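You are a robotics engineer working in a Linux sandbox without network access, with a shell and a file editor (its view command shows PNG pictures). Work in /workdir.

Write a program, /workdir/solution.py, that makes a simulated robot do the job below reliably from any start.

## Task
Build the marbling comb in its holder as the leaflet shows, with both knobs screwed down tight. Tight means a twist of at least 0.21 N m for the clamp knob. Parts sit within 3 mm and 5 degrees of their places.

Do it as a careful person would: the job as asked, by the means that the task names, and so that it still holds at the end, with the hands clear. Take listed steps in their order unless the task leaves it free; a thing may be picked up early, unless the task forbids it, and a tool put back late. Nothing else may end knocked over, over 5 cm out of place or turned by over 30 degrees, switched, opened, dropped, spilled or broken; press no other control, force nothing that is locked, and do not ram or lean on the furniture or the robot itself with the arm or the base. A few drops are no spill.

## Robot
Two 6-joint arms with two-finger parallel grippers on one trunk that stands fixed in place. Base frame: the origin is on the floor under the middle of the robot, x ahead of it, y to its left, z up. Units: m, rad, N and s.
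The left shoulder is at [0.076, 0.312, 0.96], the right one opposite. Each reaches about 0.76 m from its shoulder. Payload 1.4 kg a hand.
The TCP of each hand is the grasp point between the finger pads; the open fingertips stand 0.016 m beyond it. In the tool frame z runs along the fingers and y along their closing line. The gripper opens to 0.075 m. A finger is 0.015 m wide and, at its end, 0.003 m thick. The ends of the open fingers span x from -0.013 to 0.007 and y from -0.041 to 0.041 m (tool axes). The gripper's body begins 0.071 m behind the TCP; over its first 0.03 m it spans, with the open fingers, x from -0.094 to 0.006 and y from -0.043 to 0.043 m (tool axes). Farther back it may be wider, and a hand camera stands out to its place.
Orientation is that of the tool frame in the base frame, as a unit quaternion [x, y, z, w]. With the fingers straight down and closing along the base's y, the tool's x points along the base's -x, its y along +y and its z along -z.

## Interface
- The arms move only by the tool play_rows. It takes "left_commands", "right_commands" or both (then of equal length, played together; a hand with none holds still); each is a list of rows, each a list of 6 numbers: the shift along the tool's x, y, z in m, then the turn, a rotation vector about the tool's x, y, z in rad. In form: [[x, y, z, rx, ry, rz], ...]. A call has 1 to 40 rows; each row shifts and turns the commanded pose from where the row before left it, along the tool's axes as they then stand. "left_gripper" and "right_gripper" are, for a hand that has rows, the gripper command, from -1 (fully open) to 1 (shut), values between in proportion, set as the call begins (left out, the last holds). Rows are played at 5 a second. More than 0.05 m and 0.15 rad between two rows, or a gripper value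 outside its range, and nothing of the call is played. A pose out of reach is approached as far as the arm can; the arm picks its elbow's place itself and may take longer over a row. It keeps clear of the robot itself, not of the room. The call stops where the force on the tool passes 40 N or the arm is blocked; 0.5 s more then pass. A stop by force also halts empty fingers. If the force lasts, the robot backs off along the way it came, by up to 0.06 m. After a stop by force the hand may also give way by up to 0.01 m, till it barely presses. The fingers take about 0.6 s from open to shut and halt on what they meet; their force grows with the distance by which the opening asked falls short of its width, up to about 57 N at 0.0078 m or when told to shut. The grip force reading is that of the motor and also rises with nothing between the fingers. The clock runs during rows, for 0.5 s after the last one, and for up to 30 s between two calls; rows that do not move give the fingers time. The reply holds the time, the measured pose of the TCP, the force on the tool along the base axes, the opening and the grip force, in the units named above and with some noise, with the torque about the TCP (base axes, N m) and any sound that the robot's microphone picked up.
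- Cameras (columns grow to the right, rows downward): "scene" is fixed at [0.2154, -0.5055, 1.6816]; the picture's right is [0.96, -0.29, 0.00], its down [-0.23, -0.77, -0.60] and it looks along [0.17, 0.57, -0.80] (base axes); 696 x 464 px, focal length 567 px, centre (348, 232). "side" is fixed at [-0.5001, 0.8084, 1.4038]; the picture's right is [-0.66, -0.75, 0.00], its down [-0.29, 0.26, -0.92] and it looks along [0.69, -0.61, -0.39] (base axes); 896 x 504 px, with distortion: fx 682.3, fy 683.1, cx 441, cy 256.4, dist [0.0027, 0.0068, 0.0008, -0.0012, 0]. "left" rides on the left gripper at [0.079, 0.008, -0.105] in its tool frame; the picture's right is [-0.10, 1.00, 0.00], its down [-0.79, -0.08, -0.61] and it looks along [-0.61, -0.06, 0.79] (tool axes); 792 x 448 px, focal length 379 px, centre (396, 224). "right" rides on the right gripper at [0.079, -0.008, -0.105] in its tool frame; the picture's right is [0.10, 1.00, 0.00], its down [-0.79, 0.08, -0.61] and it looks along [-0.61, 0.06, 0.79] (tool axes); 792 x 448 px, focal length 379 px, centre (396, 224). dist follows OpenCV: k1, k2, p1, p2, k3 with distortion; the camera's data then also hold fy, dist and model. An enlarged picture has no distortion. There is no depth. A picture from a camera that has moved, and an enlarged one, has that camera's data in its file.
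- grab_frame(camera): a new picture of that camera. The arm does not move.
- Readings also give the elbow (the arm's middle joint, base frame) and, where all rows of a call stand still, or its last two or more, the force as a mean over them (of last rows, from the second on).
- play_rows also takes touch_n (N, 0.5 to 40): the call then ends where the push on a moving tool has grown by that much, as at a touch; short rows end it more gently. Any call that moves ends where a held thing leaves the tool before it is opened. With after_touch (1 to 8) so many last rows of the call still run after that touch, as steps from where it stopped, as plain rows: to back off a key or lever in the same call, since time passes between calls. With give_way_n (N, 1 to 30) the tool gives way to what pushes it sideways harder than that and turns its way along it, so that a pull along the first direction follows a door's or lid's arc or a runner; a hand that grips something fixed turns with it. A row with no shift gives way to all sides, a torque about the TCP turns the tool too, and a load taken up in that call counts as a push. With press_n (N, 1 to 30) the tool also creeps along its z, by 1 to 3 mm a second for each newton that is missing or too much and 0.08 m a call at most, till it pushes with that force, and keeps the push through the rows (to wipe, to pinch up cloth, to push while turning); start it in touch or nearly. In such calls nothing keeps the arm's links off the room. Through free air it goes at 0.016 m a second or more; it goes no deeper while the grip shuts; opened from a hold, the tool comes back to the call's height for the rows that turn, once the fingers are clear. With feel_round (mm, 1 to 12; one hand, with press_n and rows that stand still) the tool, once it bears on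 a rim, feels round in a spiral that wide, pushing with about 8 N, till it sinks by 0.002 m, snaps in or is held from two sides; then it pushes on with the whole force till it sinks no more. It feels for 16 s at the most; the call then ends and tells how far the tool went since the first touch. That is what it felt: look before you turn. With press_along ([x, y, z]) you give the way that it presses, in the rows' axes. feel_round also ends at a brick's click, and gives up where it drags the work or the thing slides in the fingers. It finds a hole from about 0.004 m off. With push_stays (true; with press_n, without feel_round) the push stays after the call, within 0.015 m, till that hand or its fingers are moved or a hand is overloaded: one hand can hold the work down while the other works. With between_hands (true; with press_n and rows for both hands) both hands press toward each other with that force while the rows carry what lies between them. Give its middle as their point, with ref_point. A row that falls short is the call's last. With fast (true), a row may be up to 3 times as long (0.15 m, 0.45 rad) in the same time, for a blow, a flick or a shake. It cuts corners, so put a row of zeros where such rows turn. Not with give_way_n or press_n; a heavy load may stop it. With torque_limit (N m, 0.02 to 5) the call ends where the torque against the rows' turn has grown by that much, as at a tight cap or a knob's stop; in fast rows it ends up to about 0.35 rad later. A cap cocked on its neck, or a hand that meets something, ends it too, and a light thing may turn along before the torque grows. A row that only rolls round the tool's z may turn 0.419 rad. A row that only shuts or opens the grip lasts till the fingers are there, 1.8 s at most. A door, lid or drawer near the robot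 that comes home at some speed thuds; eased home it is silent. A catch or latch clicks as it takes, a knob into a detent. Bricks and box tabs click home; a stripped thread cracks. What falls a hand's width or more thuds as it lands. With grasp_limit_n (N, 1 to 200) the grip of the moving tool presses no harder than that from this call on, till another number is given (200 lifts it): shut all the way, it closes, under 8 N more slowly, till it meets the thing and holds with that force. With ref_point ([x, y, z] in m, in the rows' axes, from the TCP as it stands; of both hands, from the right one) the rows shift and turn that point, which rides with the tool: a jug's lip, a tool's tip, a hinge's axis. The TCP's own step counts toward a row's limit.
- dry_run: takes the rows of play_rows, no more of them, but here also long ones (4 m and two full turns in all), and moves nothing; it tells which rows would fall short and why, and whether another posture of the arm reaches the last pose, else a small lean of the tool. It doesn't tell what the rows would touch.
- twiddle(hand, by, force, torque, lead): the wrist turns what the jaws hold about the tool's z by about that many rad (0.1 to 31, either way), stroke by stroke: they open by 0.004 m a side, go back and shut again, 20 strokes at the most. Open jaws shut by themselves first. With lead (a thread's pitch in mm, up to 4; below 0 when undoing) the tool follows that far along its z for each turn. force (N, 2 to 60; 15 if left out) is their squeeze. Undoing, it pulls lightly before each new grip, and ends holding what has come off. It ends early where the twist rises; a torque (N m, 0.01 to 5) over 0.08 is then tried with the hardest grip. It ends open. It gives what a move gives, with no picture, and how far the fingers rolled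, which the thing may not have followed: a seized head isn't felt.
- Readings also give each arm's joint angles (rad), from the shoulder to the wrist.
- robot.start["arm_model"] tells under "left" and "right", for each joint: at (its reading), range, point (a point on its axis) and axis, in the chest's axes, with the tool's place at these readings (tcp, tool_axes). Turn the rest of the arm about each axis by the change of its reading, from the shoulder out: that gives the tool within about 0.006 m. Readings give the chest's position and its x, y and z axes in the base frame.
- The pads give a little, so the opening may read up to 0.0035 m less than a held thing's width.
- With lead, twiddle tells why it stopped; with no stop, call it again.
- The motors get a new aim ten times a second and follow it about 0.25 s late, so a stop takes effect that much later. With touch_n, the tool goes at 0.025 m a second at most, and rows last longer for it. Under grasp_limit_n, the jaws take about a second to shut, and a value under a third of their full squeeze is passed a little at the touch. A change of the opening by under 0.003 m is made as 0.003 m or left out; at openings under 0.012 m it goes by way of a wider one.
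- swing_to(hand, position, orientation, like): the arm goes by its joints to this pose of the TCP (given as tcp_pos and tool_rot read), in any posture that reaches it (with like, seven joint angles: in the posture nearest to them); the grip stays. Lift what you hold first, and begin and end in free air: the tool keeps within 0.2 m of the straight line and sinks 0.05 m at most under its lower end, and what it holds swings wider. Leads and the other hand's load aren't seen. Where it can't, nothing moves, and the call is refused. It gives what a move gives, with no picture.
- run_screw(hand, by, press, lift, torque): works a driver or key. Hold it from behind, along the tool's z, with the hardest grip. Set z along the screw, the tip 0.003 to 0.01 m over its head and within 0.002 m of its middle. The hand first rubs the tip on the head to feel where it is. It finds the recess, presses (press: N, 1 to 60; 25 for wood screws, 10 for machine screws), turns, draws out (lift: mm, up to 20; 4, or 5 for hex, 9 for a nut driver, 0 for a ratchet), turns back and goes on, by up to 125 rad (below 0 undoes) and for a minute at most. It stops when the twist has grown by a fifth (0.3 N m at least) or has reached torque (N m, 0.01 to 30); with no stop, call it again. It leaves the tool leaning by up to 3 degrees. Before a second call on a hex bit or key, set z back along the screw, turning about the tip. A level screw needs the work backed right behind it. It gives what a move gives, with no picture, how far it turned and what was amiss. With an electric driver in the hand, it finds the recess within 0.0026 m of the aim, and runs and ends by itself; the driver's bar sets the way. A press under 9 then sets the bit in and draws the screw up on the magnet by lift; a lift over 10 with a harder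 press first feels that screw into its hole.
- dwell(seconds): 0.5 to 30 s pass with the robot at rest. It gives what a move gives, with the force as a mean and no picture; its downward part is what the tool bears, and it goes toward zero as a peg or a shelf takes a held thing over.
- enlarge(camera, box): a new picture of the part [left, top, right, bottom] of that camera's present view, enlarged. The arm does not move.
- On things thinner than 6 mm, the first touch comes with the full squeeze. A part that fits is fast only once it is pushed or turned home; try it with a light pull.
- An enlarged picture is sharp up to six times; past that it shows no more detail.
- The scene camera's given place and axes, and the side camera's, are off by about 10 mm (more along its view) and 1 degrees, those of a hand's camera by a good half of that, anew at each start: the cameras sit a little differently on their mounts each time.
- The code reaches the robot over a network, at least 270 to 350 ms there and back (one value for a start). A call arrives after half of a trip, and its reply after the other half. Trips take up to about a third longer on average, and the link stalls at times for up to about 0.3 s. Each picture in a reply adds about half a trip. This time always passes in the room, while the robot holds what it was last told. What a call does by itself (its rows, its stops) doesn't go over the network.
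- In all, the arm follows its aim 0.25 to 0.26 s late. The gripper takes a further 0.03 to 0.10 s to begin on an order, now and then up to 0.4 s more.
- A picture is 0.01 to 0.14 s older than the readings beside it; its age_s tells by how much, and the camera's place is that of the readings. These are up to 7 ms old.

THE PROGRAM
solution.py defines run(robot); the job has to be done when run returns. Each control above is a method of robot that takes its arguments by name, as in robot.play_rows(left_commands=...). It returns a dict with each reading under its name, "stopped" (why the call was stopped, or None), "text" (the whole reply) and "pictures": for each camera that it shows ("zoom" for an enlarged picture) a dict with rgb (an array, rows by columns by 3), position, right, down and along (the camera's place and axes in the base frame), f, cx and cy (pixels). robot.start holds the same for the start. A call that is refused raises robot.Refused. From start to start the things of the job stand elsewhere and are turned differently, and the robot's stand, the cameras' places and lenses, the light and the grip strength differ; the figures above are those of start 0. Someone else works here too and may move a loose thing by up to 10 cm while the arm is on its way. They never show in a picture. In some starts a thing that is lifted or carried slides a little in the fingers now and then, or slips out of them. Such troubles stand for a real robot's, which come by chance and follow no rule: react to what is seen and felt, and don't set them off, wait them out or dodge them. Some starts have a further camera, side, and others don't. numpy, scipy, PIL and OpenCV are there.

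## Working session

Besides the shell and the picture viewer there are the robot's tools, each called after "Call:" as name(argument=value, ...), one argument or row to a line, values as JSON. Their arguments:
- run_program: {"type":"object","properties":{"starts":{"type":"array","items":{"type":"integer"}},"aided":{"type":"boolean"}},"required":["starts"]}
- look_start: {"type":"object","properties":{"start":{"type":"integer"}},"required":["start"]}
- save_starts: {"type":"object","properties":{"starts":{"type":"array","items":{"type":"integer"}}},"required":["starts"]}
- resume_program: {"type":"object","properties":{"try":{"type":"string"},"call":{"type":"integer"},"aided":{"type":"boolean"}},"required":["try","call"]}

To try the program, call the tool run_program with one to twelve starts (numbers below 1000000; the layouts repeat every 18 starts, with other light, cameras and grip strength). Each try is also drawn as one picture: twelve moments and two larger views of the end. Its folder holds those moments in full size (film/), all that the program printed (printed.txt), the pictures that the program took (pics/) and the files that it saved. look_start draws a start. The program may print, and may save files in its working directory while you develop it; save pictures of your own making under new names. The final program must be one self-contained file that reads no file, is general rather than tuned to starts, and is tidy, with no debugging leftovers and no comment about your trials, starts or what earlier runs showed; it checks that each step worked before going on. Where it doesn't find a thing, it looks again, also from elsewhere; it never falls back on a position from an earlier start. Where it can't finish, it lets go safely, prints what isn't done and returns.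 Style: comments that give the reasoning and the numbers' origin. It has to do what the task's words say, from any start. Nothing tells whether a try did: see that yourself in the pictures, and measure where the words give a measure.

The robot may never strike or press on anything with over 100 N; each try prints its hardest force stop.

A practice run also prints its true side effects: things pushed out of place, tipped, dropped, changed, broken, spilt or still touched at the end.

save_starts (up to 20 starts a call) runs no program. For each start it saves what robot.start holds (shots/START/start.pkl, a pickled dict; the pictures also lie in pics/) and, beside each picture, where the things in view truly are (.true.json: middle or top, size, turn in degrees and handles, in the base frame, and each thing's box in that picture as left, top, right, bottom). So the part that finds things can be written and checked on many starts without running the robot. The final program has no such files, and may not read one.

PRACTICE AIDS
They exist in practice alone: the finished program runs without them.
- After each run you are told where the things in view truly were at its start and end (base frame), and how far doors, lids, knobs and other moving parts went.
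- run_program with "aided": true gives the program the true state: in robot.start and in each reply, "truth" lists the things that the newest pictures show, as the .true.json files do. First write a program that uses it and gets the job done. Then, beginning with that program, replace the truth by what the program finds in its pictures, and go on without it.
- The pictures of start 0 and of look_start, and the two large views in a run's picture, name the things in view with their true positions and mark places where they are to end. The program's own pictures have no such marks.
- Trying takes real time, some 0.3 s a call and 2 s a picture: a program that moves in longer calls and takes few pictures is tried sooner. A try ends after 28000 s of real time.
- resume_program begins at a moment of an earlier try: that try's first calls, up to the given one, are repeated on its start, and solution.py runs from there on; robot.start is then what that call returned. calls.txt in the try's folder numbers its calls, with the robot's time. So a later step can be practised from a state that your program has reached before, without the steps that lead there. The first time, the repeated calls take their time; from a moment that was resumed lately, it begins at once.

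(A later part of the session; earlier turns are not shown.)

```bash
cd /workdir; cat src/50_handling.py
```

```text
# ---------------------------------------------------------------- taking and setting down
# A grip is a part's pose in the tool frame. The camera rides under a hand that reaches out, so few
# grips suit both the place where a part lies and the one where it belongs: the planner tries them all,
# and has the part set down and taken anew if none does.

Grips = collections.namedtuple("Grips", "poses width firm fit")  # firm, fit: worth for carrying and for fitting, 0 to 1
Plan = collections.namedtuple("Plan", "score arm grip width tool stop")  # stop: the tool's pose for setting down, if need be


def pinches(width, depths, steepest):
    """Grips across a round part, its origin at given depths along the fingers, at all tilts from its axis."""
    tilt, depth = grid(np.r_[np.arange(-177.5, 25, 7.5), np.arange(25, 75, 2.5), np.arange(75, 180, 7.5)], depths).T
    poses = Pose(np.outer(depth * MM, UP), np.swapaxes(hand_turn(0, tilt * DEG), -1, -2))
    firm = 1 - 0.03 * (depth - depths[0])
    fit = np.where((tilt >= steepest) & (tilt < 75), firm - 0.6 * ((tilt - 45) * DEG) ** 2, 0)  # at 45 degrees the camera sees most
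    return Grips(poses, np.full(len(tilt), width * MM), firm, fit)


def edge_grips(width, offsets, heights):
    """Grips from above across a strip, at places along it, with the fingers' leading corner at given heights."""
    along, heading, tilt, z = grid(offsets, (-90, 90), np.arange(-10, 41, 10), heights).T
    R, corner = hand_turn(heading * DEG, tilt * DEG), np.outer(np.clip(tilt / 20, -1, 1), [6, 0, 0]) + 15.3 * UP
    poses = Pose((np.c_[0 * z, along, z] - (R @ corner[..., None])[..., 0]) * MM, R).inv
    firm = 1 - 0.3 * (along / offsets[-1]) ** 2 - 0.3 * (tilt * DEG) ** 2 - 0.04 * (z - heights[0])
    return Grips(poses, np.full(len(z), width * MM), firm, firm)


def face_grips(underside, top, across):
    """Grips on a strip from its near side, with a level hand and one finger above the other."""
    along, heading, roll = grid((-30, 0, 30), np.arange(-50, 51, 10), (-90, 90)).T
    R = hand_turn(heading * DEG, 90 * DEG) @ about(2, roll * DEG)
    poses = Pose((np.outer(along, [0, 1, 0]) + [across, 0, (underside + top) / 2]) * MM, R).inv
    fit = 1 - 0.1 * (along / 30) ** 2 - 0.3 * (heading * DEG) ** 2
    return Grips(poses, np.full(len(fit), (top - underside) * MM), fit, fit)


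GRIPS = {THICK: pinches(12, (7, 10.5, 14), 25), THIN: pinches(12, (7, 10.5, 14), 25), PEG: pinches(16, (7, 10, 12.5), 25),
         KNOB: pinches(29.6, (5, 8), 25),
         CORK: edge_grips(44, np.arange(-140, 141, 20), (-8.5, -3.3)),  # the second is for a cork on the bare table
         CLAMP: edge_grips(HANDLE_WIDTH, np.arange(-60, 61, 20), (4, 10))}
FACE_GRIPS = {CORK: face_grips(-CORK_THICKNESS, 0, -6), CLAMP: face_grips(-CLAMP_THICKNESS, HANDLE_HEIGHT, -2)}
SQUEEZE = {THICK: 20, THIN: 20, PEG: 25, KNOB: 25, CORK: 25, CLAMP: 50}  # N
PLAY = 10 * MM  # the fingers open this much wider than a part
HOVER = 25 * MM * UP
HANDS_APART = 65 * MM  # along a strip that both hands hold
HEADINGS = np.arange(0, 360, 10) * DEG


def standing(thing):
    return thing.pose.R[2, 2] > 0.9


def stances(thing):
    """Poses that the closing fingers make a part take, with their closing line level, and how little each turns it."""
    p, axis = thing.pose.p, thing.pose.R[:, 2]
    if thing.shape in THICKNESS:  # within 5 degrees, the pads right it
        return thing.pose @ Pose(R=about(1, np.array([0, -4]) * DEG)), np.array([1, 0.8])
    if standing(thing) and thing.shape is not KNOB:
        return level(p, HEADINGS), np.ones(len(HEADINGS))
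    if standing(thing):
        flat, skew = grid(np.arange(8) * np.pi / 4, np.array([-12, 0, 12]) * DEG).T
        return level(p, thing.pose.yaw + flat + skew), 1 - 3 * skew ** 2
    spin, skew = grid((0, np.pi), np.arange(-24, 25, 8) * DEG).T
    return Pose(p, about(2, bearing(axis) + skew) @ about(1, np.arccos(axis[2])) @ about(2, spin)), 1 - 2.5 * skew ** 2


def in_own_axes(pose, spread):
    """A spread (three shifts in mm, three turns in degrees) along a pose's own axes."""
    return np.kron(np.eye(2), pose.R) * np.maximum(spread, 0.01) * np.repeat([MM, DEG], 3)


def best_of(views, thing, guesses, spread, others, by_colour=True):
    """The best fit of a part from several guesses at its pose. A knob fits well at any turn, so all are tried for it."""
    fits = []
    for guess in guesses:
        fits.append(locate(views, thing.at(guess), in_own_axes(guess, spread), others, by_colour=by_colour, tries=4))
        if fits[-1].share > 0.88 and thing.shape is not KNOB:
            break
    return max(fits, key=lambda fit: fit.score)


class Handler(Bench):
    """Takes parts up and sets them down."""

    def find(self, shape):
        for thing in self.loose:
            if thing.shape is shape:
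                return thing
        raise Trouble(f"no {shape.name} is in sight")

    def nearest(self, thing):
        return min(self.arms.values(), key=lambda arm: norm(thing.pose.p - arm.base))

    # ------------------------------------------------------------ planning; scores run from 0 (impossible) to 1

    def reach(self, arm, poses, lift):
        """How well an arm reaches tool poses, and `lift` above them."""
        leeway = np.minimum(arm.leeway(poses), arm.leeway(poses + lift * UP))
        return np.clip(leeway / 0.25, 0, 1) * (1 - 0.08 * arm.joints(poses)[..., 4] ** 2)

    def room(self, arm, poses, openings, lift, without=()):
        """How much room a hand has to come down to tool poses from `lift` above."""
        score = np.ones(len(poses.p))
        for height in sorted({0, lift / 3, lift}):
            good = score > 0
            if good.any():
                gaps = self.clearance(arm, poses[good] + height * UP, openings[good], without)
                score[good] = np.clip((gaps - MM) / (3.5 * MM), 0, score[good])
        return score

    def rate(self, arm, grips, poses, worth, openings, lift, without=()):
        """For each grip on a part that may be at any of the poses: the best score, times `worth`, and its tool pose."""
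        tools = poses[None] @ grips.inv[:, None]
        bound, rows = self.reach(arm, tools, lift) * worth, np.arange(len(grips.p))
        score, choice = np.zeros(len(rows)), np.zeros(len(rows), int)
        for column in np.argsort(-bound).T:  # room is slow to reckon, so only where it can matter
            due = np.flatnonzero(bound[rows, column] > score + 0.02)
            if len(due):
                found = bound[due, column[due]] * self.room(arm, tools[due, column[due]], openings[due], lift, without)
                better = due[found > score[due]]
                score[better], choice[better] = found[found > score[due]], column[better]
        return score, tools[rows, choice]

    def stops(self, thing):
        """Where a part can be set down to be taken anew: for each place, the poses that are alike to the fingers."""
        others = self.things([thing])
        if thing.shape in THICKNESS:  # on its own half of the rack, or on the table in front of that
            own = 38 if thing.shape is CORK else -38
            spots = np.r_[grid([own], np.arange(-48, 49, 16), [RACK_HEIGHT]), grid((-95, -125), (-50, 0, 50), [0])] * MM
            poses = self.find(RACK).pose @ level(spots[:, None] + THICKNESS[thing.shape] * UP, np.array([0, np.pi]))
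            poses = poses[(self.holder.pose.inv @ poses.p[:, 0])[:, 0] > TABLE_FRONT + 0.04]
            points, others = poses[:, 0] @ thing.shape.skin[::3], [other for other in others if other.shape is not RACK]
            return poses[np.min([other.distance(points).min(-1) for other in others], 0) > 5 * MM]
        spots = self.holder.pose @ grid(np.arange(TABLE_FRONT + 0.05, 0.01, 0.015), np.arange(-0.45, 0.46, 0.015), [0.008 - BAR_HEIGHT])
        free, chosen = np.min([other.distance(spots) for other in others], 0).clip(0, 0.055), []
        free -= 0.03 * np.min([norm(spots - arm.base) for arm in self.arms.values()], 0)
        while len(chosen) < 14 and free.max() > 0.008:
            chosen.append(spots[free.argmax()] * [1, 1, 0] + self.table * UP)
            free[norm(spots - spots[free.argmax()]) < 0.07] = 0
        if thing.shape is KNOB:  # raised on an empty block, it can be taken by a flatter hand
            chosen += [block.pose @ (-40 * MM * np.sign(block.pose.R[0, 1]) * np.eye(3)[1]) for block in self.loose if block.shape is BLOCK]
        rests = [poses[worth == 1] for poses, worth in (stances(thing.at(rest)) for rest in LYING[thing.shape])]
        poses = Pose([rest.p + at for at in chosen for rest in rests], [rest.R for _ in chosen for rest in rests])
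        points = poses[:, 0] @ thing.shape.skin[::10] + 0.011 * UP
        return poses[np.min([other.distance(points).min(-1) for other in others], 0) > 0.01]

    def fitting(self, thing, goals, lift):
        """For each arm and grip: how well it brings a part to one of the goal poses."""
        grips = GRIPS[thing.shape]
        return np.array([self.rate(arm, grips.poses, goals, grips.fit[:, None], grips.width + PLAY - 2 * MM, lift, [thing])[0]
                         for arm in self.arms.values()])

    def stowing(self, arm, thing, holds, widths):
        """For each grip: how well the arm sets a part down with it, not far from where it is, and the tool's pose for that."""
        places = self.stops(thing)
        places = Pose(places.p.reshape(-1, 3), places.R.reshape(-1, 3, 3))
        if not len(places.p):
            return np.zeros(len(widths)), None
        if thing.shape in THICKNESS:
            worth = 1 - 3 * norm(places.p - self.find(RACK).pose.p)
        else:
            worth = 1 / (1 + norm(places.p - thing.pose.p))
        return self.rate(arm, holds, places, worth, widths + PLAY, 0.04, [thing])

    def movable(self, thing):
        """For each arm and grip: how well it sets a part down somewhere."""
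        grips = GRIPS[thing.shape]
        return np.array([self.stowing(arm, thing, grips.poses, grips.width)[0] * grips.firm for arm in self.arms.values()])

    def plan(self, thing, onward, stops=3):
        """How to take a part so that, with as few stops as can be, it ends in an arm and grip that `onward` scores well."""
        grips, arms = GRIPS[thing.shape], list(self.arms.values())
        openings, (poses, worth) = grips.width + PLAY, stances(thing)
        best, via, table = None, None, None
        for count in range(stops + 1):
            takes = [self.rate(arm, grips.poses, poses, worth * value[:, None], openings, 0.04, [thing]) for arm, value in zip(arms, onward)]
            scores = np.array([score for score, _ in takes])
            a, g = np.unravel_index(scores.argmax(), scores.shape)
            if scores[a, g] > (1.25 * best.score if best else 0):
                best = Plan(scores[a, g], arms[a], grips.poses[g], grips.width[g], takes[a][1][g], via and via[a][g])
            if count == stops or best and best.score > 0.4:
                return best
            if table is None:  # how well each arm, with each grip, sets the part down at each stop or takes it there
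                places = self.stops(thing)
                if not len(places.p):
                    return best
                tools = places[None] @ grips.poses.inv[:, None, None]
                table = np.array([self.reach(arm, tools, 0.04) for arm in arms])
                table[table < 0.3] = 0
                for arm, score in zip(arms, table):
                    due = np.nonzero(score)
                    score[due] *= self.room(arm, tools[due], openings[due[0]], 0, [thing])
            there = (table * onward[..., None, None]).max((0, 1, 3)) * (1 - 0.2 * norm(places.p[:, 0] - thing.pose.p))
            both = (np.sqrt(table) * there[:, None]).reshape(onward.shape + (-1,))
            onward = both.max(-1) * grips.firm
            via = [tools[(np.arange(len(choice)),) + np.unravel_index(choice, table.shape[2:])] for choice in both.argmax(-1)]

    # ------------------------------------------------------------ doing

    def view_of(self, arm, thing, near=None, opening=0.0, strayed=0.0, shun=None):
        """Goes and takes a picture of a part from close by, and of the table as far round it as it may have `strayed`."""
        shape, strip = thing.shape, thing.shape in THICKNESS
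        points = thing.pose @ (shape.skin[::len(shape.skin) // 30] if strip else shape.patches[0][1])
        if strayed:
            points = np.r_[points, thing.pose.p + ring(0.6 * strayed / MM, 0)]
        self.go(arm, self.viewpoint(arm, points, opening, near, shun, [thing]), None if arm.load else opening, hold=2)
        return arm.look(thing.pose @ (-0.01 * UP), 0.42 if strip else 0.13 + 2 * strayed)

    def identify(self, view, thing, strayed, others, by_colour=True):
        """The best fit of a loose part in a view, up to `strayed` from where it was."""
        shape, pose, slip = thing.shape, thing.pose, 2 if by_colour else 0.4 * GIRTH[thing.shape] / MM

        def moved(x):
            return thing.pose.turned(x[..., 2:] * UP, thing.pose.p) + x * [1, 1, 0]

        def likeness(x):  # what is known to be another part of its kind does not count
            twins = sum(norm(moved(x).p - other.pose.p) < 0.02 for other in others if other.shape is shape)
            return colour_match(view, moved(x), shape.patches) - norm(x[:, :2]) - twins

        if strayed:
            pose = moved(anneal(likeness, [strayed, strayed, np.pi])[0])
        if shape in THICKNESS:
            guesses = sorted(strip_rests(thing, self.table), key=lambda rest: norm((rest.minus(pose) * [1, 1, 1, 0.03, 0.03, 0])))
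            guesses, spread = guesses + [pose], [3, 4, 1.5, 0.4, 1.5, 0.7]
        elif shape is KNOB:
            guesses, spread = [pose @ level((0, 0, 0), a * DEG) for a in (0, 22.5)], [slip, slip, 0.7, 0.3, 0.3, 6]
        elif standing(thing):
            guesses, spread = [pose], [2, 2, 0.7, 1.5, 1.5, 0]
        else:  # from afar the head is found more surely than the way that the shaft points
            guesses = [pose.turned(a * DEG * UP, pose.p) for a in (0, 45, -45, 90, -90, 135, -135, 180)]
            spread = [0.7, slip, slip, 9, slip - 1, 0]
        best = best_of([view], thing, guesses, spread, others, by_colour)
        colour = colour_match(view, best.pose, shape.patches[:1], unseen=0.6)
        note("inspect", shape.name, round(best.share, 2), best.count, round(colour, 2), (best.pose.minus(thing.pose) / UNITS).round(1), "at", (self.holder.pose.inv @ best.pose.p / MM + 71 * UP).round(1), strayed)  # DEV
        keep(view, thing.at(best.pose))  # DEV
        return best._replace(share=best.share - 0.19 * (colour < 0.15 or best.count < 40))

    def inspect(self, arm, thing, near=None, opening=0.0, strayed=0.0):
        """Finds a loose part anew. One that lies alone is sought farther round if need be, and then from elsewhere."""
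        alone, eye = thing.shape is KNOB or thing.shape in LYING and not standing(thing), None
        for wider in (0, 0.07)[:1 + alone]:
            view = self.view_of(arm, thing, None if wider else near, opening, strayed + wider, eye)
            others, eye = self.things([thing]) + ([arm.held()] if arm.load else []), view.pose.p
            fits = [self.identify(view, thing, strayed + wider, others)]
            if alone and fits[0].share < 0.88:  # gloss and shadow shift the colours, so this goes by the edges in the end
                fits.append(self.identify(view, thing, strayed + wider + 0.03, others, by_colour=False))
            best = max(fits, key=lambda fit: fit.share)
            if best.share > 0.66:
                thing.pose = best.pose
                return
        self.misses.append(thing)
        raise Trouble(f"a {thing.shape.name} is not where it was")

    def descend(self, arm, pose, point=0.01 * UP, within=0.9 * MM, up=UP):
        """Comes straight down to a tool pose that is under the hand, and settles a point of the tool there."""
        def gap():
            return arm.pose @ point - pose @ point

        arm.settle(pose + gap() @ up * up, point, (2 * MM, 5 * MM), 2)
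        for _ in range(3):  # the joints' friction can pass for a touch
            if not arm.line(arm.aim_for(pose + 2 * MM * up), pace=0.3, hold=2, touch_n=12):
                break
        if norm(gap()) < 8 * MM:
            arm.settle(pose, point, (within, 0.9 * MM), 5)
        if norm(gap()) > within + 3 * MM:
            raise Trouble(f"something is in the way of the {arm.side} hand")

    def grasp(self, arm, shape, width, squeeze):
        arm.play([], 0.0, hold=3, grasp_limit_n=squeeze)
        note("took", shape.name, round(width / MM, 1), round(arm.opening / MM, 1))  # DEV
        if abs(arm.opening - width + 1.2 * MM) > min(3 * MM, width / 2):  # the pads give a little
            arm.play([], max(width, arm.opening) + PLAY, hold=3)
            raise Trouble(f"the {arm.side} fingers missed a {shape.name}")
        arm.width = arm.opening

    def hover(self, arm, thing, tool, opening, above):
        """Brings the open fingers right over a part, by sight. Returns the tool's pose for taking it.

        The joints' play leaves a hand up to 4 mm to one side, and a knob that one finger meets first tips over.
        """
        self.go(arm, tool + above, opening, hold=2)
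        for _ in range(4):
            point = tool @ (0.01 * UP)
            view = arm.look(point, 0.15)
            fit = locate([view], thing, [1.5 * MM, 1.5 * MM, MM] + [0.5 * DEG] * 3, self.things([thing]), point, by_colour=False, tries=2)
            shift = fit.pose @ (thing.pose.inv @ point) - point
            note("hover", round(fit.share, 2), fit.count, (shift / MM).round(1), (tool.R.T @ (arm.pose.p - tool.p - shift - above) / MM).round(1))  # DEV
            keep(view, thing.at(fit.pose))  # DEV
            if fit.share < 0.7:
                if colour_match(view, thing.pose, thing.shape.patches[:1], unseen=0.6) < 0.08:
                    raise Trouble(f"a {thing.shape.name} has been moved")
                break
            thing.pose, tool = thing.pose + shift, tool + shift
            if abs((arm.pose.p - tool.p - above) @ tool.R[:, 1]) < (1.2 if thing.shape is KNOB else 2.2) * MM:
                break
            arm.line(arm.aim_for(tool + above), hold=2)
        return tool

    def take(self, thing, plan):
        arm, above = plan.arm, 0.035 * thing.pose.R[:, 2] if thing.shape is CLAMP else HOVER  # along its tall handle
        self.descend(arm, self.hover(arm, thing, plan.tool, plan.width + PLAY, above), up=unit(above))
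        try:
            self.grasp(arm, thing.shape, plan.width, SQUEEZE[thing.shape])
        except Trouble:
            self.misses.append(thing)
            raise
        self.loose.remove(thing)
        arm.load = thing.at(plan.grip)
        arm.rise(0.04, pace=0.3)
        arm.check_load()

    def let_go(self, arm, rise=0.03):
        """Opens the fingers and draws them away. Returns the part, where the hand left it."""
        thing, height = arm.held(), arm.pose.p[2] + rise + HANDLE_HEIGHT * MM * (arm.load.shape is CLAMP)
        arm.play([], arm.width + PLAY, hold=3)
        arm.load = None
        arm.rise(height - arm.pose.p[2], pace=0.4, hold=1)
        return thing

    def set_down(self, arm, tool):
        rest = tool @ arm.load.pose
        self.go(arm, tool + HOVER, hold=1)
        with contextlib.suppress(Trouble):  # a part that has slid in the fingers touches down early
            self.descend(arm, tool + 3 * MM * UP, within=1.5 * MM)
        arm.line(arm.command(arm.pose + -4.5 * MM * UP), hold=2)  # with no strain left that would make the hand jump
        arm.check_load()
        self.loose.append(self.let_go(arm).at(rest))
        return self.loose[-1]

    def put_away(self, arm):
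        """Sets down whatever a hand holds, and returns it."""
        thing = arm.held()
        if thing.shape in THICKNESS and abs(arm.load.pose.R[1, 2]) > 0.7:  # a hand that holds it by its faces can't get low enough
            grips, taker = GRIPS[thing.shape], self.other(arm)
            apart = SIDE[taker.side] * (grips.poses.inv.p[:, 1] - arm.load.pose.inv.p[1]) > HANDS_APART
            arm = self.hand_over(arm, grips, (self.stowing(taker, thing, grips.poses, grips.width)[0] + 0.01) * grips.firm * apart)
        score, tools = self.stowing(arm, thing, arm.load.pose[None], np.array([arm.width]))
        return self.set_down(arm, tools[0] if score[0] else self.lowering(arm))

    def lowering(self, arm):
        """Where no usual rest is in reach: a tool pose with the held part just over the table, as flat as can be."""
        x, y, heading, tilt, roll = RANDOM.uniform([TABLE_FRONT + 0.07, -0.42, -2, -0.7, -1.6], [0, 0.42, 2, 1.3, 1.6], (20000, 5)).T
        skin = arm.load.shape.skin[::len(arm.load.shape.skin) // 30]
        parts = Pose(self.holder.pose @ np.c_[x, y, 0 * x], hand_turn(heading, tilt) @ about(2, roll) @ arm.load.pose.R)
        heights = (parts @ skin)[..., 2]
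        parts = (parts + np.outer(self.table + 2 * MM - heights.min(1), UP))[np.argsort(np.ptp(heights, axis=1))]
        parts = parts[self.reach(arm, parts @ arm.load.pose.inv, 0.03) > 0.3]
        parts = parts[np.min([thing.distance(parts @ skin).min(-1) for thing in self.things()], 0) > 0.015]
        tools = parts @ arm.load.pose.inv
        tools = tools[self.room(arm, tools, np.full(len(tools.p), arm.width + PLAY), 0.03) > 0.5]
        if not len(tools.p):
            raise Trouble(f"the {arm.side} hand finds no place for a {arm.load.shape.name}")
        return tools[0]

    def meeting(self, giver, holds, grip):
        """A pose in the air where a strip that one hand `holds` can be taken by the other with a grip, or None."""
        taker = self.other(giver)
        x, y, z, yaw = RANDOM.uniform([0.3, -0.25, 0.9, -0.8], [0.55, 0.25, 1.03, 0.8], (6000, 4)).T
        places, back = level(np.c_[x, y, z], yaw), Pose(-0.05 * UP)
        leeway = np.min([arm.leeway(places @ own.inv @ step) for arm, own in ((giver, holds), (taker, grip)) for step in (Pose(), back)], 0)
        best = np.argsort(0.1 * np.abs(yaw) + 0.3 * np.abs(y) - 0.5 * x - np.minimum(leeway, 0.25))[:800]
        best = best[leeway[best] > 0.05]
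        for (arm, own), step in itertools.product(((giver, holds), (taker, grip)), (Pose(), back)):
            best = best[self.clearance(arm, places[best] @ own.inv @ step, 0.07) > 0.025]
        note("meeting", *([places.p[best[0]], round(yaw[best[0]] / DEG), leeway[best[0]].round(2)] if len(best) else []))  # DEV
        return places[best[0]] if len(best) else None

    def hand_over(self, giver, grips, scores):
        """Passes a strip to the other hand, which takes it with the best of the grips that it can. Returns that arm."""
        taker, strip, back = self.other(giver), giver.load, Pose(-0.05 * UP)
        for best in np.argsort(-scores)[:min(20, np.count_nonzero(scores))]:
            grip, width = grips.poses[best], grips.width[best]
            place = self.meeting(giver, strip.pose, grip)
            if place is not None:
                break
        else:
            raise Trouble("the hands find no place to meet")
        note("face", grip.inv.p / MM, round(bearing(grip.inv.R[:, 2]) / DEG), grip.inv.R[2, 1].round(), scores[best].round(2))  # DEV
        self.go(giver, place @ strip.pose.inv, pace=0.7, hold=2)
        giver.check_load()
        tool = giver.held().pose @ grip.inv
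        self.at_work.add(taker)
        self.go(taker, tool @ back, width + 0.028, hold=1)
        taker.line(taker.aim_for(tool), pace=0.4, hold=2)
        taker.settle(tool, within=(1.5 * MM, 1.5 * MM), tries=2)
        try:
            if norm(taker.pose.p - tool.p) > 5 * MM:
                raise Trouble(f"the {taker.side} hand does not get to the {strip.shape.name}")
            self.grasp(taker, strip.shape, width, SQUEEZE[CLAMP])
        except Trouble:
            taker.line(taker.aim @ back, pace=0.3)
            self.park(taker)
            raise
        taker.load, giver.load = strip.at(grip), None
        giver.play([], giver.width + 0.016, hold=3)
        giver.line(giver.aim @ back, pace=0.5)
        self.park(giver)
        return taker
```

```bash
cd /workdir; cat src/55_raking.py; cat src/90_run.py
```

```text
# ---------------------------------------------------------------- raking
# No grip reaches a part that lies behind the holder or more than about 0.64 m from an arm. The clamp bar does,
# held by the end of its handle and hung upright from a level hand. Its lower end is called the blade here; the
# blade's frame has its origin in the middle of the near lower edge, x pointing away from the hand and z up.

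BLADE = grid((0, CLAMP_THICKNESS), np.linspace(-22, 22, 7), (0, 30, 60, 90)) * MM
# Its four sides: the way that each one faces, its middle, half its width, the blade's depth behind it, and the toil of
# pushing with it. Away from a wall a part soon slips off a narrow side, but only those get along the leaflet's foot.
FACING = np.array([180, 0, 90, -90]) * DEG
MIDDLES = np.array([(0, 0, 0), (12, 0, 0), (6, 22, 0), (6, -22, 0)]) * MM
HALF_WIDTHS, DEPTHS, TOILS = np.array([22, 22, 6, 6]) * MM, np.array([12, 12, 44, 44]) * MM, np.array([1, 1.5, 2.5, 2.5])
BLADE_HEIGHTS = {THICK: (4, 7), THIN: (4, 7), PEG: (4, 7), KNOB: (5, 13)}  # mm: it must meet a head about its middle
CHANGE_OF_HANDS = 0.3  # as much toil as raking so many metres
CELLS_X, CELLS_Y = np.arange(0.3, 0.9, 0.01), np.arange(-0.62, 0.62, 0.01)  # of charts over the table
Stroke = collections.namedtuple("Stroke", "score tool path lift end")  # path: the tool's shifts; end: where the part should get to


def read_off(chart, points):
    cells = (points[..., :2] - [CELLS_X[0], CELLS_Y[0]]) / 0.01
    return map_coordinates(chart.reshape(len(CELLS_X), -1), np.moveaxis(cells, -1, 0), order=1, mode="nearest")


def slide(free, points):
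    """Parts that are pushed into something slide along it. `free` charts how far they are from touching."""
    outward = unit(np.stack([read_off(free, points + d) - read_off(free, points - d) for d in 2 * MM * np.eye(3)], -1))
    return points - outward * np.minimum(read_off(free, points), 0)[..., None]


def hung(holds):
    """The tool's pose in the blade's frame, with the end of the bar that is on the camera's side downward."""
    upright = np.array([[0, 0, -1], [1, 0, 0], [0, -1, 0]]) @ about(2, np.pi * (holds.R[0, 1] < 0))
    return Pose(STRIP_END * MM * UP, upright) @ holds.inv


class Fetcher(Handler):
    """Gets parts into a hand from wherever they lie."""

    def toil(self, thing, takers):
        """Charts the room that a part has, and for each arm how far it must rake it till one of the takers gets it easily.

        A part moves square to the blade, and an arm can't turn the blade every way: some places are dead ends.
        """
        cells, girth = grid(CELLS_X, CELLS_Y, [self.table + 4 * MM]), GIRTH[thing.shape]
        others = [other for other in self.things([thing]) if other.shape is not CLAMP]
        free, *higher = (np.min([other.distance(cells + (z - 4) * MM * UP) for other in others], 0)
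                         for z in (4, BLADE_HEIGHTS[thing.shape][1], 65))
        free = np.minimum(free, TABLE_SIDE - 0.04 - np.abs((self.holder.pose.inv @ cells)[:, 1])) - girth
        near, toil = np.flatnonzero((free > -0.015) & (norm(cells - thing.pose.p) < 0.4)), np.full(len(cells), 2.0)
        for arm in takers:
            out = (cells - arm.base)[:, :2]
            due = near[(norm(out[near]) < 0.6) & (free[near] + girth > 0.03)]
            tools = Pose(cells[due] + 0.014 * UP, hand_turn(bearing(out[due]), 40 * DEG))
            due = due[self.clearance(arm, tools, 0.04, [thing]) > 3 * MM]
            toil[due] = np.minimum(toil[due], 2 * (norm(out[due]) - 0.45).clip(0))  # the nearer, the more grips there are
        starts, ends, costs = slide(free, cells[near]), [], []
        for yaw, side in itertools.product(np.arange(-120, 121, 10) * DEG, range(4)):
            behind = level(starts, yaw + FACING[side] + np.pi)  # its x points from the part to the blade
            ends.append(slide(free, starts - 0.01 * behind.R[..., 0]))
            blade = grid(girth + np.linspace(0, DEPTHS[side] + 8 * MM, 3), np.linspace(-1, 1, 5) * HALF_WIDTHS[side], [0])
            room = [read_off(np.min(higher, 0), behind @ (blade + [0, y * HALF_WIDTHS[side], 0])).min(-1) for y in (-0.6, 0, 0.6)]
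            able = (np.max(room, 0) > 3 * MM) & (norm(ends[-1] - starts) > 8 * MM)  # pushed more squarely into a wall, it jams
            tools = Pose(behind @ np.array([girth, 0, 0]) - about(2, yaw) @ MIDDLES[side] + 0.22 * UP, hand_turn(yaw, 90 * DEG))
            cost = 0.01 * TOILS[side] * np.interp(free[near], (0, 0.015), (1.5, 1))
            costs.append([np.where(able & (arm.leeway(tools) > 0.1), cost, 2) for arm in self.arms.values()])
        toils, ends, costs = np.array([toil, toil]), np.array(ends), np.swapaxes(costs, 0, 1)
        for _ in range(60):
            for toil, cost in zip(toils, costs):
                toil[near] = np.minimum(toil[near], (cost + read_off(toil, ends)).min(0))
            toils = np.minimum(toils, toils[::-1] + CHANGE_OF_HANDS)
        return free, dict(zip(self.arms.values(), toils))

    def try_strokes(self, arm, holds, thing, free, toil, strokes):
        """For strokes given as rows of numbers: their worth, the tool's first poses and shifts, and where the part gets to."""
        yaw, lean, roll, aside, height, gap, skew, length, side = strokes.T
        start, side = np.r_[thing.pose.p[:2], self.table], side.astype(int)
        way, run_up = (about(2, yaw + FACING[side] + by)[..., 0] for by in (0, skew))  # it may come at the part aslant
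        first = start - way * GIRTH[thing.shape] - run_up * gap[:, None] + np.outer(height, UP)
        touch = MIDDLES[side] + about(2, FACING[side])[..., 1] * (aside * HALF_WIDTHS[side])[:, None]
        blades = level(first, yaw) @ Pose(R=about(1, lean) @ about(0, roll)) @ Pose(-touch)
        tools, track_ = blades @ hung(holds), [np.tile(slide(free, start[None]), (len(yaw), 1))]
        for _ in range(8):
            track_.append(slide(free, track_[-1] + way * length[:, None] / 8))
        paths, ends = np.swapaxes(np.array(track_) - track_[0] + run_up * gap[:, None], 0, 1), track_[-1]
        leeway = np.minimum(arm.leeway(tools), arm.leeway(tools + paths[:, -1]))
        # Any stroke has some worth, as it turns a part that lies awkwardly.
        worth = (read_off(toil, start[None]) - read_off(toil, ends) + 0.01).clip(0) * (leeway / 0.15).clip(0, 1)
        worth *= (1 - 0.6 * aside ** 2 - 6 * roll ** 2 - 2 * lean ** 2 - 0.1 * skew ** 2) / TOILS[side]
        guided = (side < 2) | (length < 0.04) | (read_off(free, np.array(track_[2:])).max(0) < 3 * MM)
        worth *= guided & (norm(np.diff(paths, axis=1)).min(1) > 0.1 * length)
        due = np.flatnonzero(worth > 0)
        points, others = blades[due] @ BLADE, [other for other in self.things([thing]) if other.shape is not CLAMP]
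        gaps = np.minimum(points[..., 2].min(-1) - self.table + MM, thing.distance(points).min(-1) - 2 * MM)
        for shifts in [0 * paths[due, 0]] + list(np.swapaxes(paths[due, ::2], 0, 1)):
            for other in (other for other in others if other.distance(start[None])[0] < 0.18):
                on = np.flatnonzero(gaps > 3 * MM)
                gaps[on] = np.minimum(gaps[on], other.distance(points[on] + shifts[on, None]).min(-1))
        worth[due] *= ((gaps - 3 * MM) / (4 * MM)).clip(0, 1)
        return worth, tools, paths, ends + thing.pose.p - start

    def stroke(self, arm, holds, thing, free, toil, count=30000):
        """The best of many random strokes and of others like the good ones, with any side of the blade, or None."""
        low, high = BLADE_HEIGHTS[thing.shape]
        least = np.array([-2.1, -0.2, -0.16, -0.68, low * MM, 0.008, -0.8, 0.015, 0])
        most = np.array([2.1, 0.1, 0.16, 0.68, high * MM, 0.022 + norm(thing.shape.tip), 0.8, 0.11, 3.99])
        load, without = Thing(CLAMP, holds), [thing] + [other for other in self.loose if other.shape is CLAMP]
        strokes = RANDOM.uniform(least, most, (count, 9))
        strokes[:count // 3, -1] = 0  # the near side is the one most wanted
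        for spread in (0.1, 0.05, 0):
            worth, tools, paths, ends = self.try_strokes(arm, holds, thing, free, toil, strokes)
            order = np.argsort(-worth)[:min(count // 60, np.sum(worth > 0))]
            for share in (0, 1):
                order = order[self.clearance(arm, tools[order] + share * paths[order, -1], HANDLE_WIDTH * MM, without) > 3 * MM]
            if not len(order):
                return None
            alike = RANDOM.normal(strokes[order[:count // 300]].repeat(30, 0), spread * (most - least) * (np.arange(9) < 8))
            strokes = np.r_[strokes[order], alike.clip(least, most)]
        for best in np.r_[order[:10], order[10::len(order) // 20 + 1]]:
            tool, path, lifts = tools[best], paths[best], np.array([0.035, 0.06, 0.09, 0.125])
            along = tool + np.r_[0 * path[:1], path[2::3]]
            if self.clearance(arm, along, HANDLE_WIDTH * MM, without, load).min() > 2 * MM:
                # It comes straight down, and goes straight up again, from where it is well clear of all.
                above = along[::3][None] + lifts[:, None, None] * UP
                gaps = np.array([self.clearance(arm, poses, HANDLE_WIDTH * MM, without, load).min() for poses in above])
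                gaps = np.minimum(gaps, 0.018) * (arm.leeway(above).min(-1) > 0.02) * np.cumprod(gaps > 2 * MM)
                if gaps.max() > 0:
                    return Stroke(worth[best], tool, path, lifts[gaps.argmax()], ends[best])
        return None

    def raking(self, thing, free, toils):
        """For each arm and grip on the clamp bar: how well it rakes a part. The longer the bar hangs, the better."""
        grips, scores, worths = GRIPS[CLAMP], self.movable(self.find(CLAMP)), {}
        ahead = np.array([read_off(toil, thing.pose.p[None]) for toil in toils.values()])
        note("toil", ahead.ravel().round(2))  # DEV
        for (arm, toil), score in zip(toils.items(), scores):
            for k in np.flatnonzero(score):
                tool = hung(grips.poses[k])
                kind = arm, round(tool.p[2] / 0.02), round(tool.R[2, 2], 1)
                if kind not in worths:
                    stroke = tool.p[2] > 0.16 and self.stroke(arm, grips.poses[k], thing, free, toil, 9000)
                    worths[kind] = min(1, 10 * stroke.score) * (tool.p[2] / 0.23) ** 2 if stroke else 0
                score[k] *= worths[kind]
        return scores * np.exp(8 * (ahead.min() - ahead))

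    def rake(self, thing, onward):
        """Rakes a part, stroke by stroke, until it can be taken well or the other arm has to go on."""
        free, toils = self.toil(thing, [arm for arm, scores in zip(self.arms.values(), onward) if scores.any()])
        arm = self.fetch(self.find(CLAMP), self.raking(thing, free, toils))
        for _ in range(8):
            stroke = self.stroke(arm, arm.load.pose, thing, free, toils[arm])
            if stroke is None:
                break
            blade = hung(arm.load.pose).inv.p
            note("STROKE", arm.side, round(stroke.score, 3), (self.holder.pose.inv @ stroke.tool @ blade / MM + 71 * UP).round(), (stroke.path[-1] / MM).round(), round(bearing(stroke.tool.R[:, 2]) / DEG), stroke.lift, "to", (self.holder.pose.inv @ stroke.end / MM)[:2].round())  # DEV
            self.go(arm, stroke.tool + stroke.lift * UP, hold=1)
            self.descend(arm, stroke.tool, blade, 2 * MM)
            arm.play([arm.aim_for(stroke.tool + shift) for shift in [stroke.path[0] / 2, *stroke.path]], hold=2, touch_n=10)
            note("raked", ((arm.pose @ blade - stroke.tool @ blade - stroke.path[-1]) / MM).round(1))  # DEV
            arm.shift(-6 * MM * unit(stroke.path[-1]), hold=1)
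            arm.rise(stroke.lift, pace=0.3)
            arm.check_load()
            thing.pose = thing.pose + 0.75 * (stroke.end - thing.pose.p)
            self.inspect(arm, thing, arm.pose, arm.opening, norm(stroke.end - thing.pose.p) + 0.025)
            plan = self.plan(thing, onward)
            gain = read_off(toils[arm] - toils[self.other(arm)], thing.pose.p[None])[0]
            if plan and plan.score > 0.3 or gain > 0.98 * CHANGE_OF_HANDS:
                break
        self.put_away(arm)

    def fetch(self, thing, onward):
        """Gets a part into a hand, in a way that `onward` scores well. Returns the arm."""
        rakings = 2 * (thing.shape in LYING and any(other.shape is CLAMP for other in self.loose))
        for _ in range(7):
            plan = self.plan(thing, onward)
            if plan:
                self.inspect(plan.arm, thing, plan.tool, plan.width + PLAY)
            else:
                self.inspect(self.nearest(thing), thing)
            plan = self.plan(thing, onward)
            if rakings and not (plan and plan.score > 0.15):
                rakings -= 1
                self.rake(thing, onward)
                continue
            if plan is None:
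                raise Trouble(f"a {thing.shape.name} is out of reach")
            note("PLAN", thing.shape.name, plan.arm.side, round(plan.score, 2), plan.grip.inv.p / MM, (turn_vector(plan.grip.R) / DEG).round(), plan.stop and plan.stop.p)  # DEV
            self.take(thing, plan)
            if plan.stop is None:
                return plan.arm
            thing = self.set_down(plan.arm, plan.stop)
        raise Trouble(f"a {thing.shape.name} does not stay as it is set down")


def run(robot):
    _ONLINE[0], robot = True, Counting(robot)  # DEV
    builder = Builder(robot)
    left = builder.build()
    builder.withdraw()
    note("END", left, max(arm.reply["clock"] for arm in builder.arms.values()), round(_time.process_time()), __import__("resource").getrusage(0).ru_maxrss // 1024)  # DEV
    print("Not fitted: " + ", ".join(left) if left else "The comb is built and both knobs are tight.")
```

```bash
cd /workdir; cat src/20_vision.py | sed -n 95,269p
```

```text
    places, strengths = (np.take_along_axis(v, best, 1) for v in (places, here * peak))
    return normals, (pixels * normals).sum(1)[:, None] + places, strengths


Fit = collections.namedtuple("Fit", "pose share count score information")


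def as_root(spread):
    return np.diag(spread) if np.ndim(spread) == 1 else spread


def track(views, thing, spread, reaches=(6, 4, 2.5), others=(), pivot=None, start=None):
    """Pulls a thing's outline onto the edges in the views, beginning at `start` or at its own pose.

    `spread` is how far its own pose may be off (shift and turn round `pivot`, base axes; six standard
    deviations or a root of their covariance), and `reaches` how many pixels to search in each round.
    The fit tells what share and count of the outline's points then lie on an edge.
    """
    slack = max(1.0, views[0].f / 950)  # in a much enlarged picture, the models' own errors exceed a pixel
    root = as_root(spread)
    pose, stiffness = start or thing.pose, np.linalg.inv(root @ root.T)
    pivot = np.zeros(3) if pivot is None else thing.pose.inv @ pivot
    for reach in reaches:
        scans = []
        for view in views:
            points, tangents = outline(view, thing.at(pose), others)
            if len(points):
                scans.append((view, points) + find_edges(view, pose @ points, tangents @ pose.R.T, reach * slack))
        for step in range(1, 6):
            width, centre = slack * max(0.9, reach * 0.55 ** step), pose @ pivot
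            drift = np.r_[centre - thing.pose @ pivot, pose.minus(thing.pose)[3:]]
            information, pull, misses = stiffness.copy(), -stiffness @ drift, [[np.inf]]
            for view, points, normals, places, strengths in scans:
                placed = pose @ points
                local = view.pose.inv @ placed
                gaps = places - (view.project(placed) * normals).sum(1)[:, None]
                weights = np.minimum(strengths / 12, 1) / (1 + (gaps / width) ** 2) ** 2
                pick = np.arange(len(gaps)), weights.argmax(1)
                across = np.c_[normals, -(normals * local[:, :2]).sum(1) / local[:, 2]] * view.f / local[:, 2:]
                across = across @ view.pose.R.T
                J = np.c_[across, np.cross(placed - centre, across)]
                weighted = J.T * weights[pick] / width ** 2
                information += weighted @ J
                pull += weighted @ gaps[pick]
                misses.append(np.where(strengths[pick] > 0, np.abs(gaps[pick]) / slack, np.inf))
            change = np.linalg.solve(information, pull)
            pose = pose.turned(change[3:], centre) + change[:3]
    misses = np.concatenate(misses)
    score = np.mean(1 / (1 + misses ** 2)) - 0.003 * drift @ stiffness @ drift
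    return Fit(pose, np.mean(misses < 1.2), np.sum(misses < 1.2), score, information)


def polish(views, thing, spread, others, pivot, start, tries=10):
    """Tracks, then tries again from shaken poses: the few edges that tell a thing's range are easily mistaken."""
    root = as_root(spread)
    best = track(views, thing, root, (6, 4, 2.5), others, pivot, start)
    for _ in range(tries):
        shake = np.linalg.inv(best.information / 12 ** 2 + np.linalg.inv(root @ root.T))
        change = np.linalg.cholesky(shake) @ RANDOM.normal(size=6)
        start = best.pose.turned(change[3:], best.pose @ (thing.pose.inv @ pivot)) + change[:3]
        best = max(best, track(views, thing, root, (4, 2.5), others, pivot, start), key=lambda fit: fit.score)
    return best


def colour_match(view, poses, patches, unseen=0.3):
    """For a stack of poses of a thing: how well its patches show their colours."""
    total = 0
    for colour, points in patches:
        pixels = view.project(points, poses)
        total = total + np.where(view.shows(pixels), view.sample(colour, pixels), unseen).mean(-1)
    return total / len(patches)


def locate(views, thing, spread, others=(), pivot=None, by_colour=True, tries=10):
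    """Finds a thing that may be too far off for tracking: by its colours, then by the run of its edges."""
    root, pivot, patches = as_root(spread), thing.pose.p if pivot is None else pivot, by_colour and thing.shape.patches

    def poses(x):
        change = x @ root.T
        return thing.pose.turned(change[..., 3:], pivot) + change[..., :3]

    def colours(stack):
        return np.mean([colour_match(view, stack, patches) for view in views], 0) if patches else 0

    start = anneal(lambda x: colours(poses(x)), [3] * 6, rounds=3)[0] if patches else np.zeros(6)
    probes = []
    for view in views:
        points, tangents = outline(view, thing.at(poses(start)), others)
        if len(points) > 10:
            pixels = view.project(poses(start) @ points)
            along = unit(view.project(poses(start) @ (points + 1e-4 * tangents)) - pixels)
            share = np.minimum(norm(np.diff(pixels, axis=0, append=pixels[-1:])), 6) ** 2
            pick = RANDOM.choice(len(points), 160 // len(views), p=share / share.sum())
            x, y = along[pick].T
            probes.append((view, points[pick], np.c_[y * y - x * x, -2 * x * y]))

    def score(x):
        stack = poses(start + x)
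        total = colours(stack) - 0.003 * norm(start + x) ** 2
        for view, points, ways in probes:
            pixels = view.project(points, stack)
            agreement = np.einsum("...i,...i", view.sample("edges", pixels), ways)
            total += (agreement.clip(0) * view.shows(pixels)).mean(-1) / len(probes)
        return total

    change, _ = anneal(score, [1.5 if patches else 3] * 6, 1500, 8)
    return polish(views, thing, 1.5 * root, others, pivot, poses(start + change), tries)


class Scan:
    """Level maps of where a colour shows in all views at once: a thing stands out only at its own height."""

    STEP, CORNER, CELLS = 2 * MM, np.array([0.05, -0.8]), (500, 800)

    def __init__(self, views, screens):
        self.views, self.maps, self.masks = views, {}, []
        for view in views:
            mask = np.where(view.covered, 0, 255).astype(np.uint8)
            for points in screens:
                ahead = points[(view.pose.inv @ points)[:, 2] > 0.02]
                if len(ahead):
                    cv2.fillConvexPoly(mask, cv2.convexHull(view.project(ahead).round().astype(np.int32)), 0)
            self.masks.append(mask)
            view.layers.clear()

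    def map(self, colour, height):
        key = colour, round(height / (4 * MM))
        if key not in self.maps:
            total, weight = np.zeros((2,) + self.CELLS, np.float32)
            rows, columns = np.indices(self.CELLS, np.float32, sparse=True)
            for view, mask in zip(self.views, self.masks):
                lens = np.array([[view.f, 0, view.centre[0]], [0, view.f, view.centre[1]], [0, 0, 1]])
                corner = np.r_[self.CORNER, key[1] * 4 * MM] - view.pose.p
                H = lens @ view.pose.R.T @ np.column_stack([(0, self.STEP, 0), (self.STEP, 0, 0), corner])
                seen, match = (cv2.warpPerspective(image, H, self.CELLS[::-1], flags=cv2.WARP_INVERSE_MAP | cv2.INTER_LINEAR)
                               for image in (mask, view.layer(colour)))
                depth = float(H[2, 0]) * columns + (float(H[2, 1]) * rows + float(H[2, 2]))
                seen = seen * (depth > 0.05) * (0.3 / 255 / np.maximum(depth, 0.2))  # a view from 0.3 m counts as one
                total += seen * match
                weight += seen
            self.maps[key] = (total / (weight + 0.4)).astype(np.uint8).ravel()
        return self.maps[key]

    def match(self, colour, points, cells):
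        """How well a colour shows at points that are shifted to each of the cells."""
        if colour.startswith("not "):
            return 1 - self.match(colour[4:], points, cells)
        shifts = (points[:, :2] / self.STEP).round().astype(int) @ [self.CELLS[1], 1]
        return sum(self.map(colour, z)[cells + shift] / 255 for shift, z in zip(shifts, points[:, 2])) / len(points)

    def search(self, shape, rests, least, taken=()):
        """Yields (score, thing), best first, for a shape in any of the resting poses shifted over the table."""
        inner, found = np.zeros(self.CELLS, bool), []
        inner[100:-100, 100:-100] = True
        if len(shape.skin) > 500:  # large things can do with a coarser grid
            inner[::2] = inner[:, ::2] = False
        for k, rest in enumerate(rests):
            cells, score = np.flatnonzero(inner.ravel() & (self.map(shape.patches[0][0], rest.p[2]) > 0.3 * 255)), 1
            for colour, points in shape.patches:
                score = score * self.match(colour, rest @ points, cells)
                cells, score = cells[score > least], score[score > least]
            found.append(np.c_[score, np.transpose(np.divmod(cells, self.CELLS[1])), np.full(len(cells), k)])
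        found = np.vstack(found)
        found = found[np.argsort(-found[:, 0])[:20000]]
        kinds = Pose([rest.p for rest in rests], [rest.R for rest in rests])[found[:, 3].astype(int)]
        poses = Pose(np.c_[self.CORNER + self.STEP * found[:, 1:3], kinds.p[:, 2]], kinds.R)
        cores = poses @ shape.patches[0][1][::len(shape.patches[0][1]) // 20 + 1]
        free = np.ones(len(found), bool)
        while True:
            for thing in taken:  # no two things share their colour's patch
                free[free] = (thing.distance(cores[free]) < 6 * MM).mean(-1) < 0.15
            if not free.any():
                return
            taken = [Thing(shape, poses[free.argmax()])]
            yield found[free.argmax(), 0], taken[0]
```

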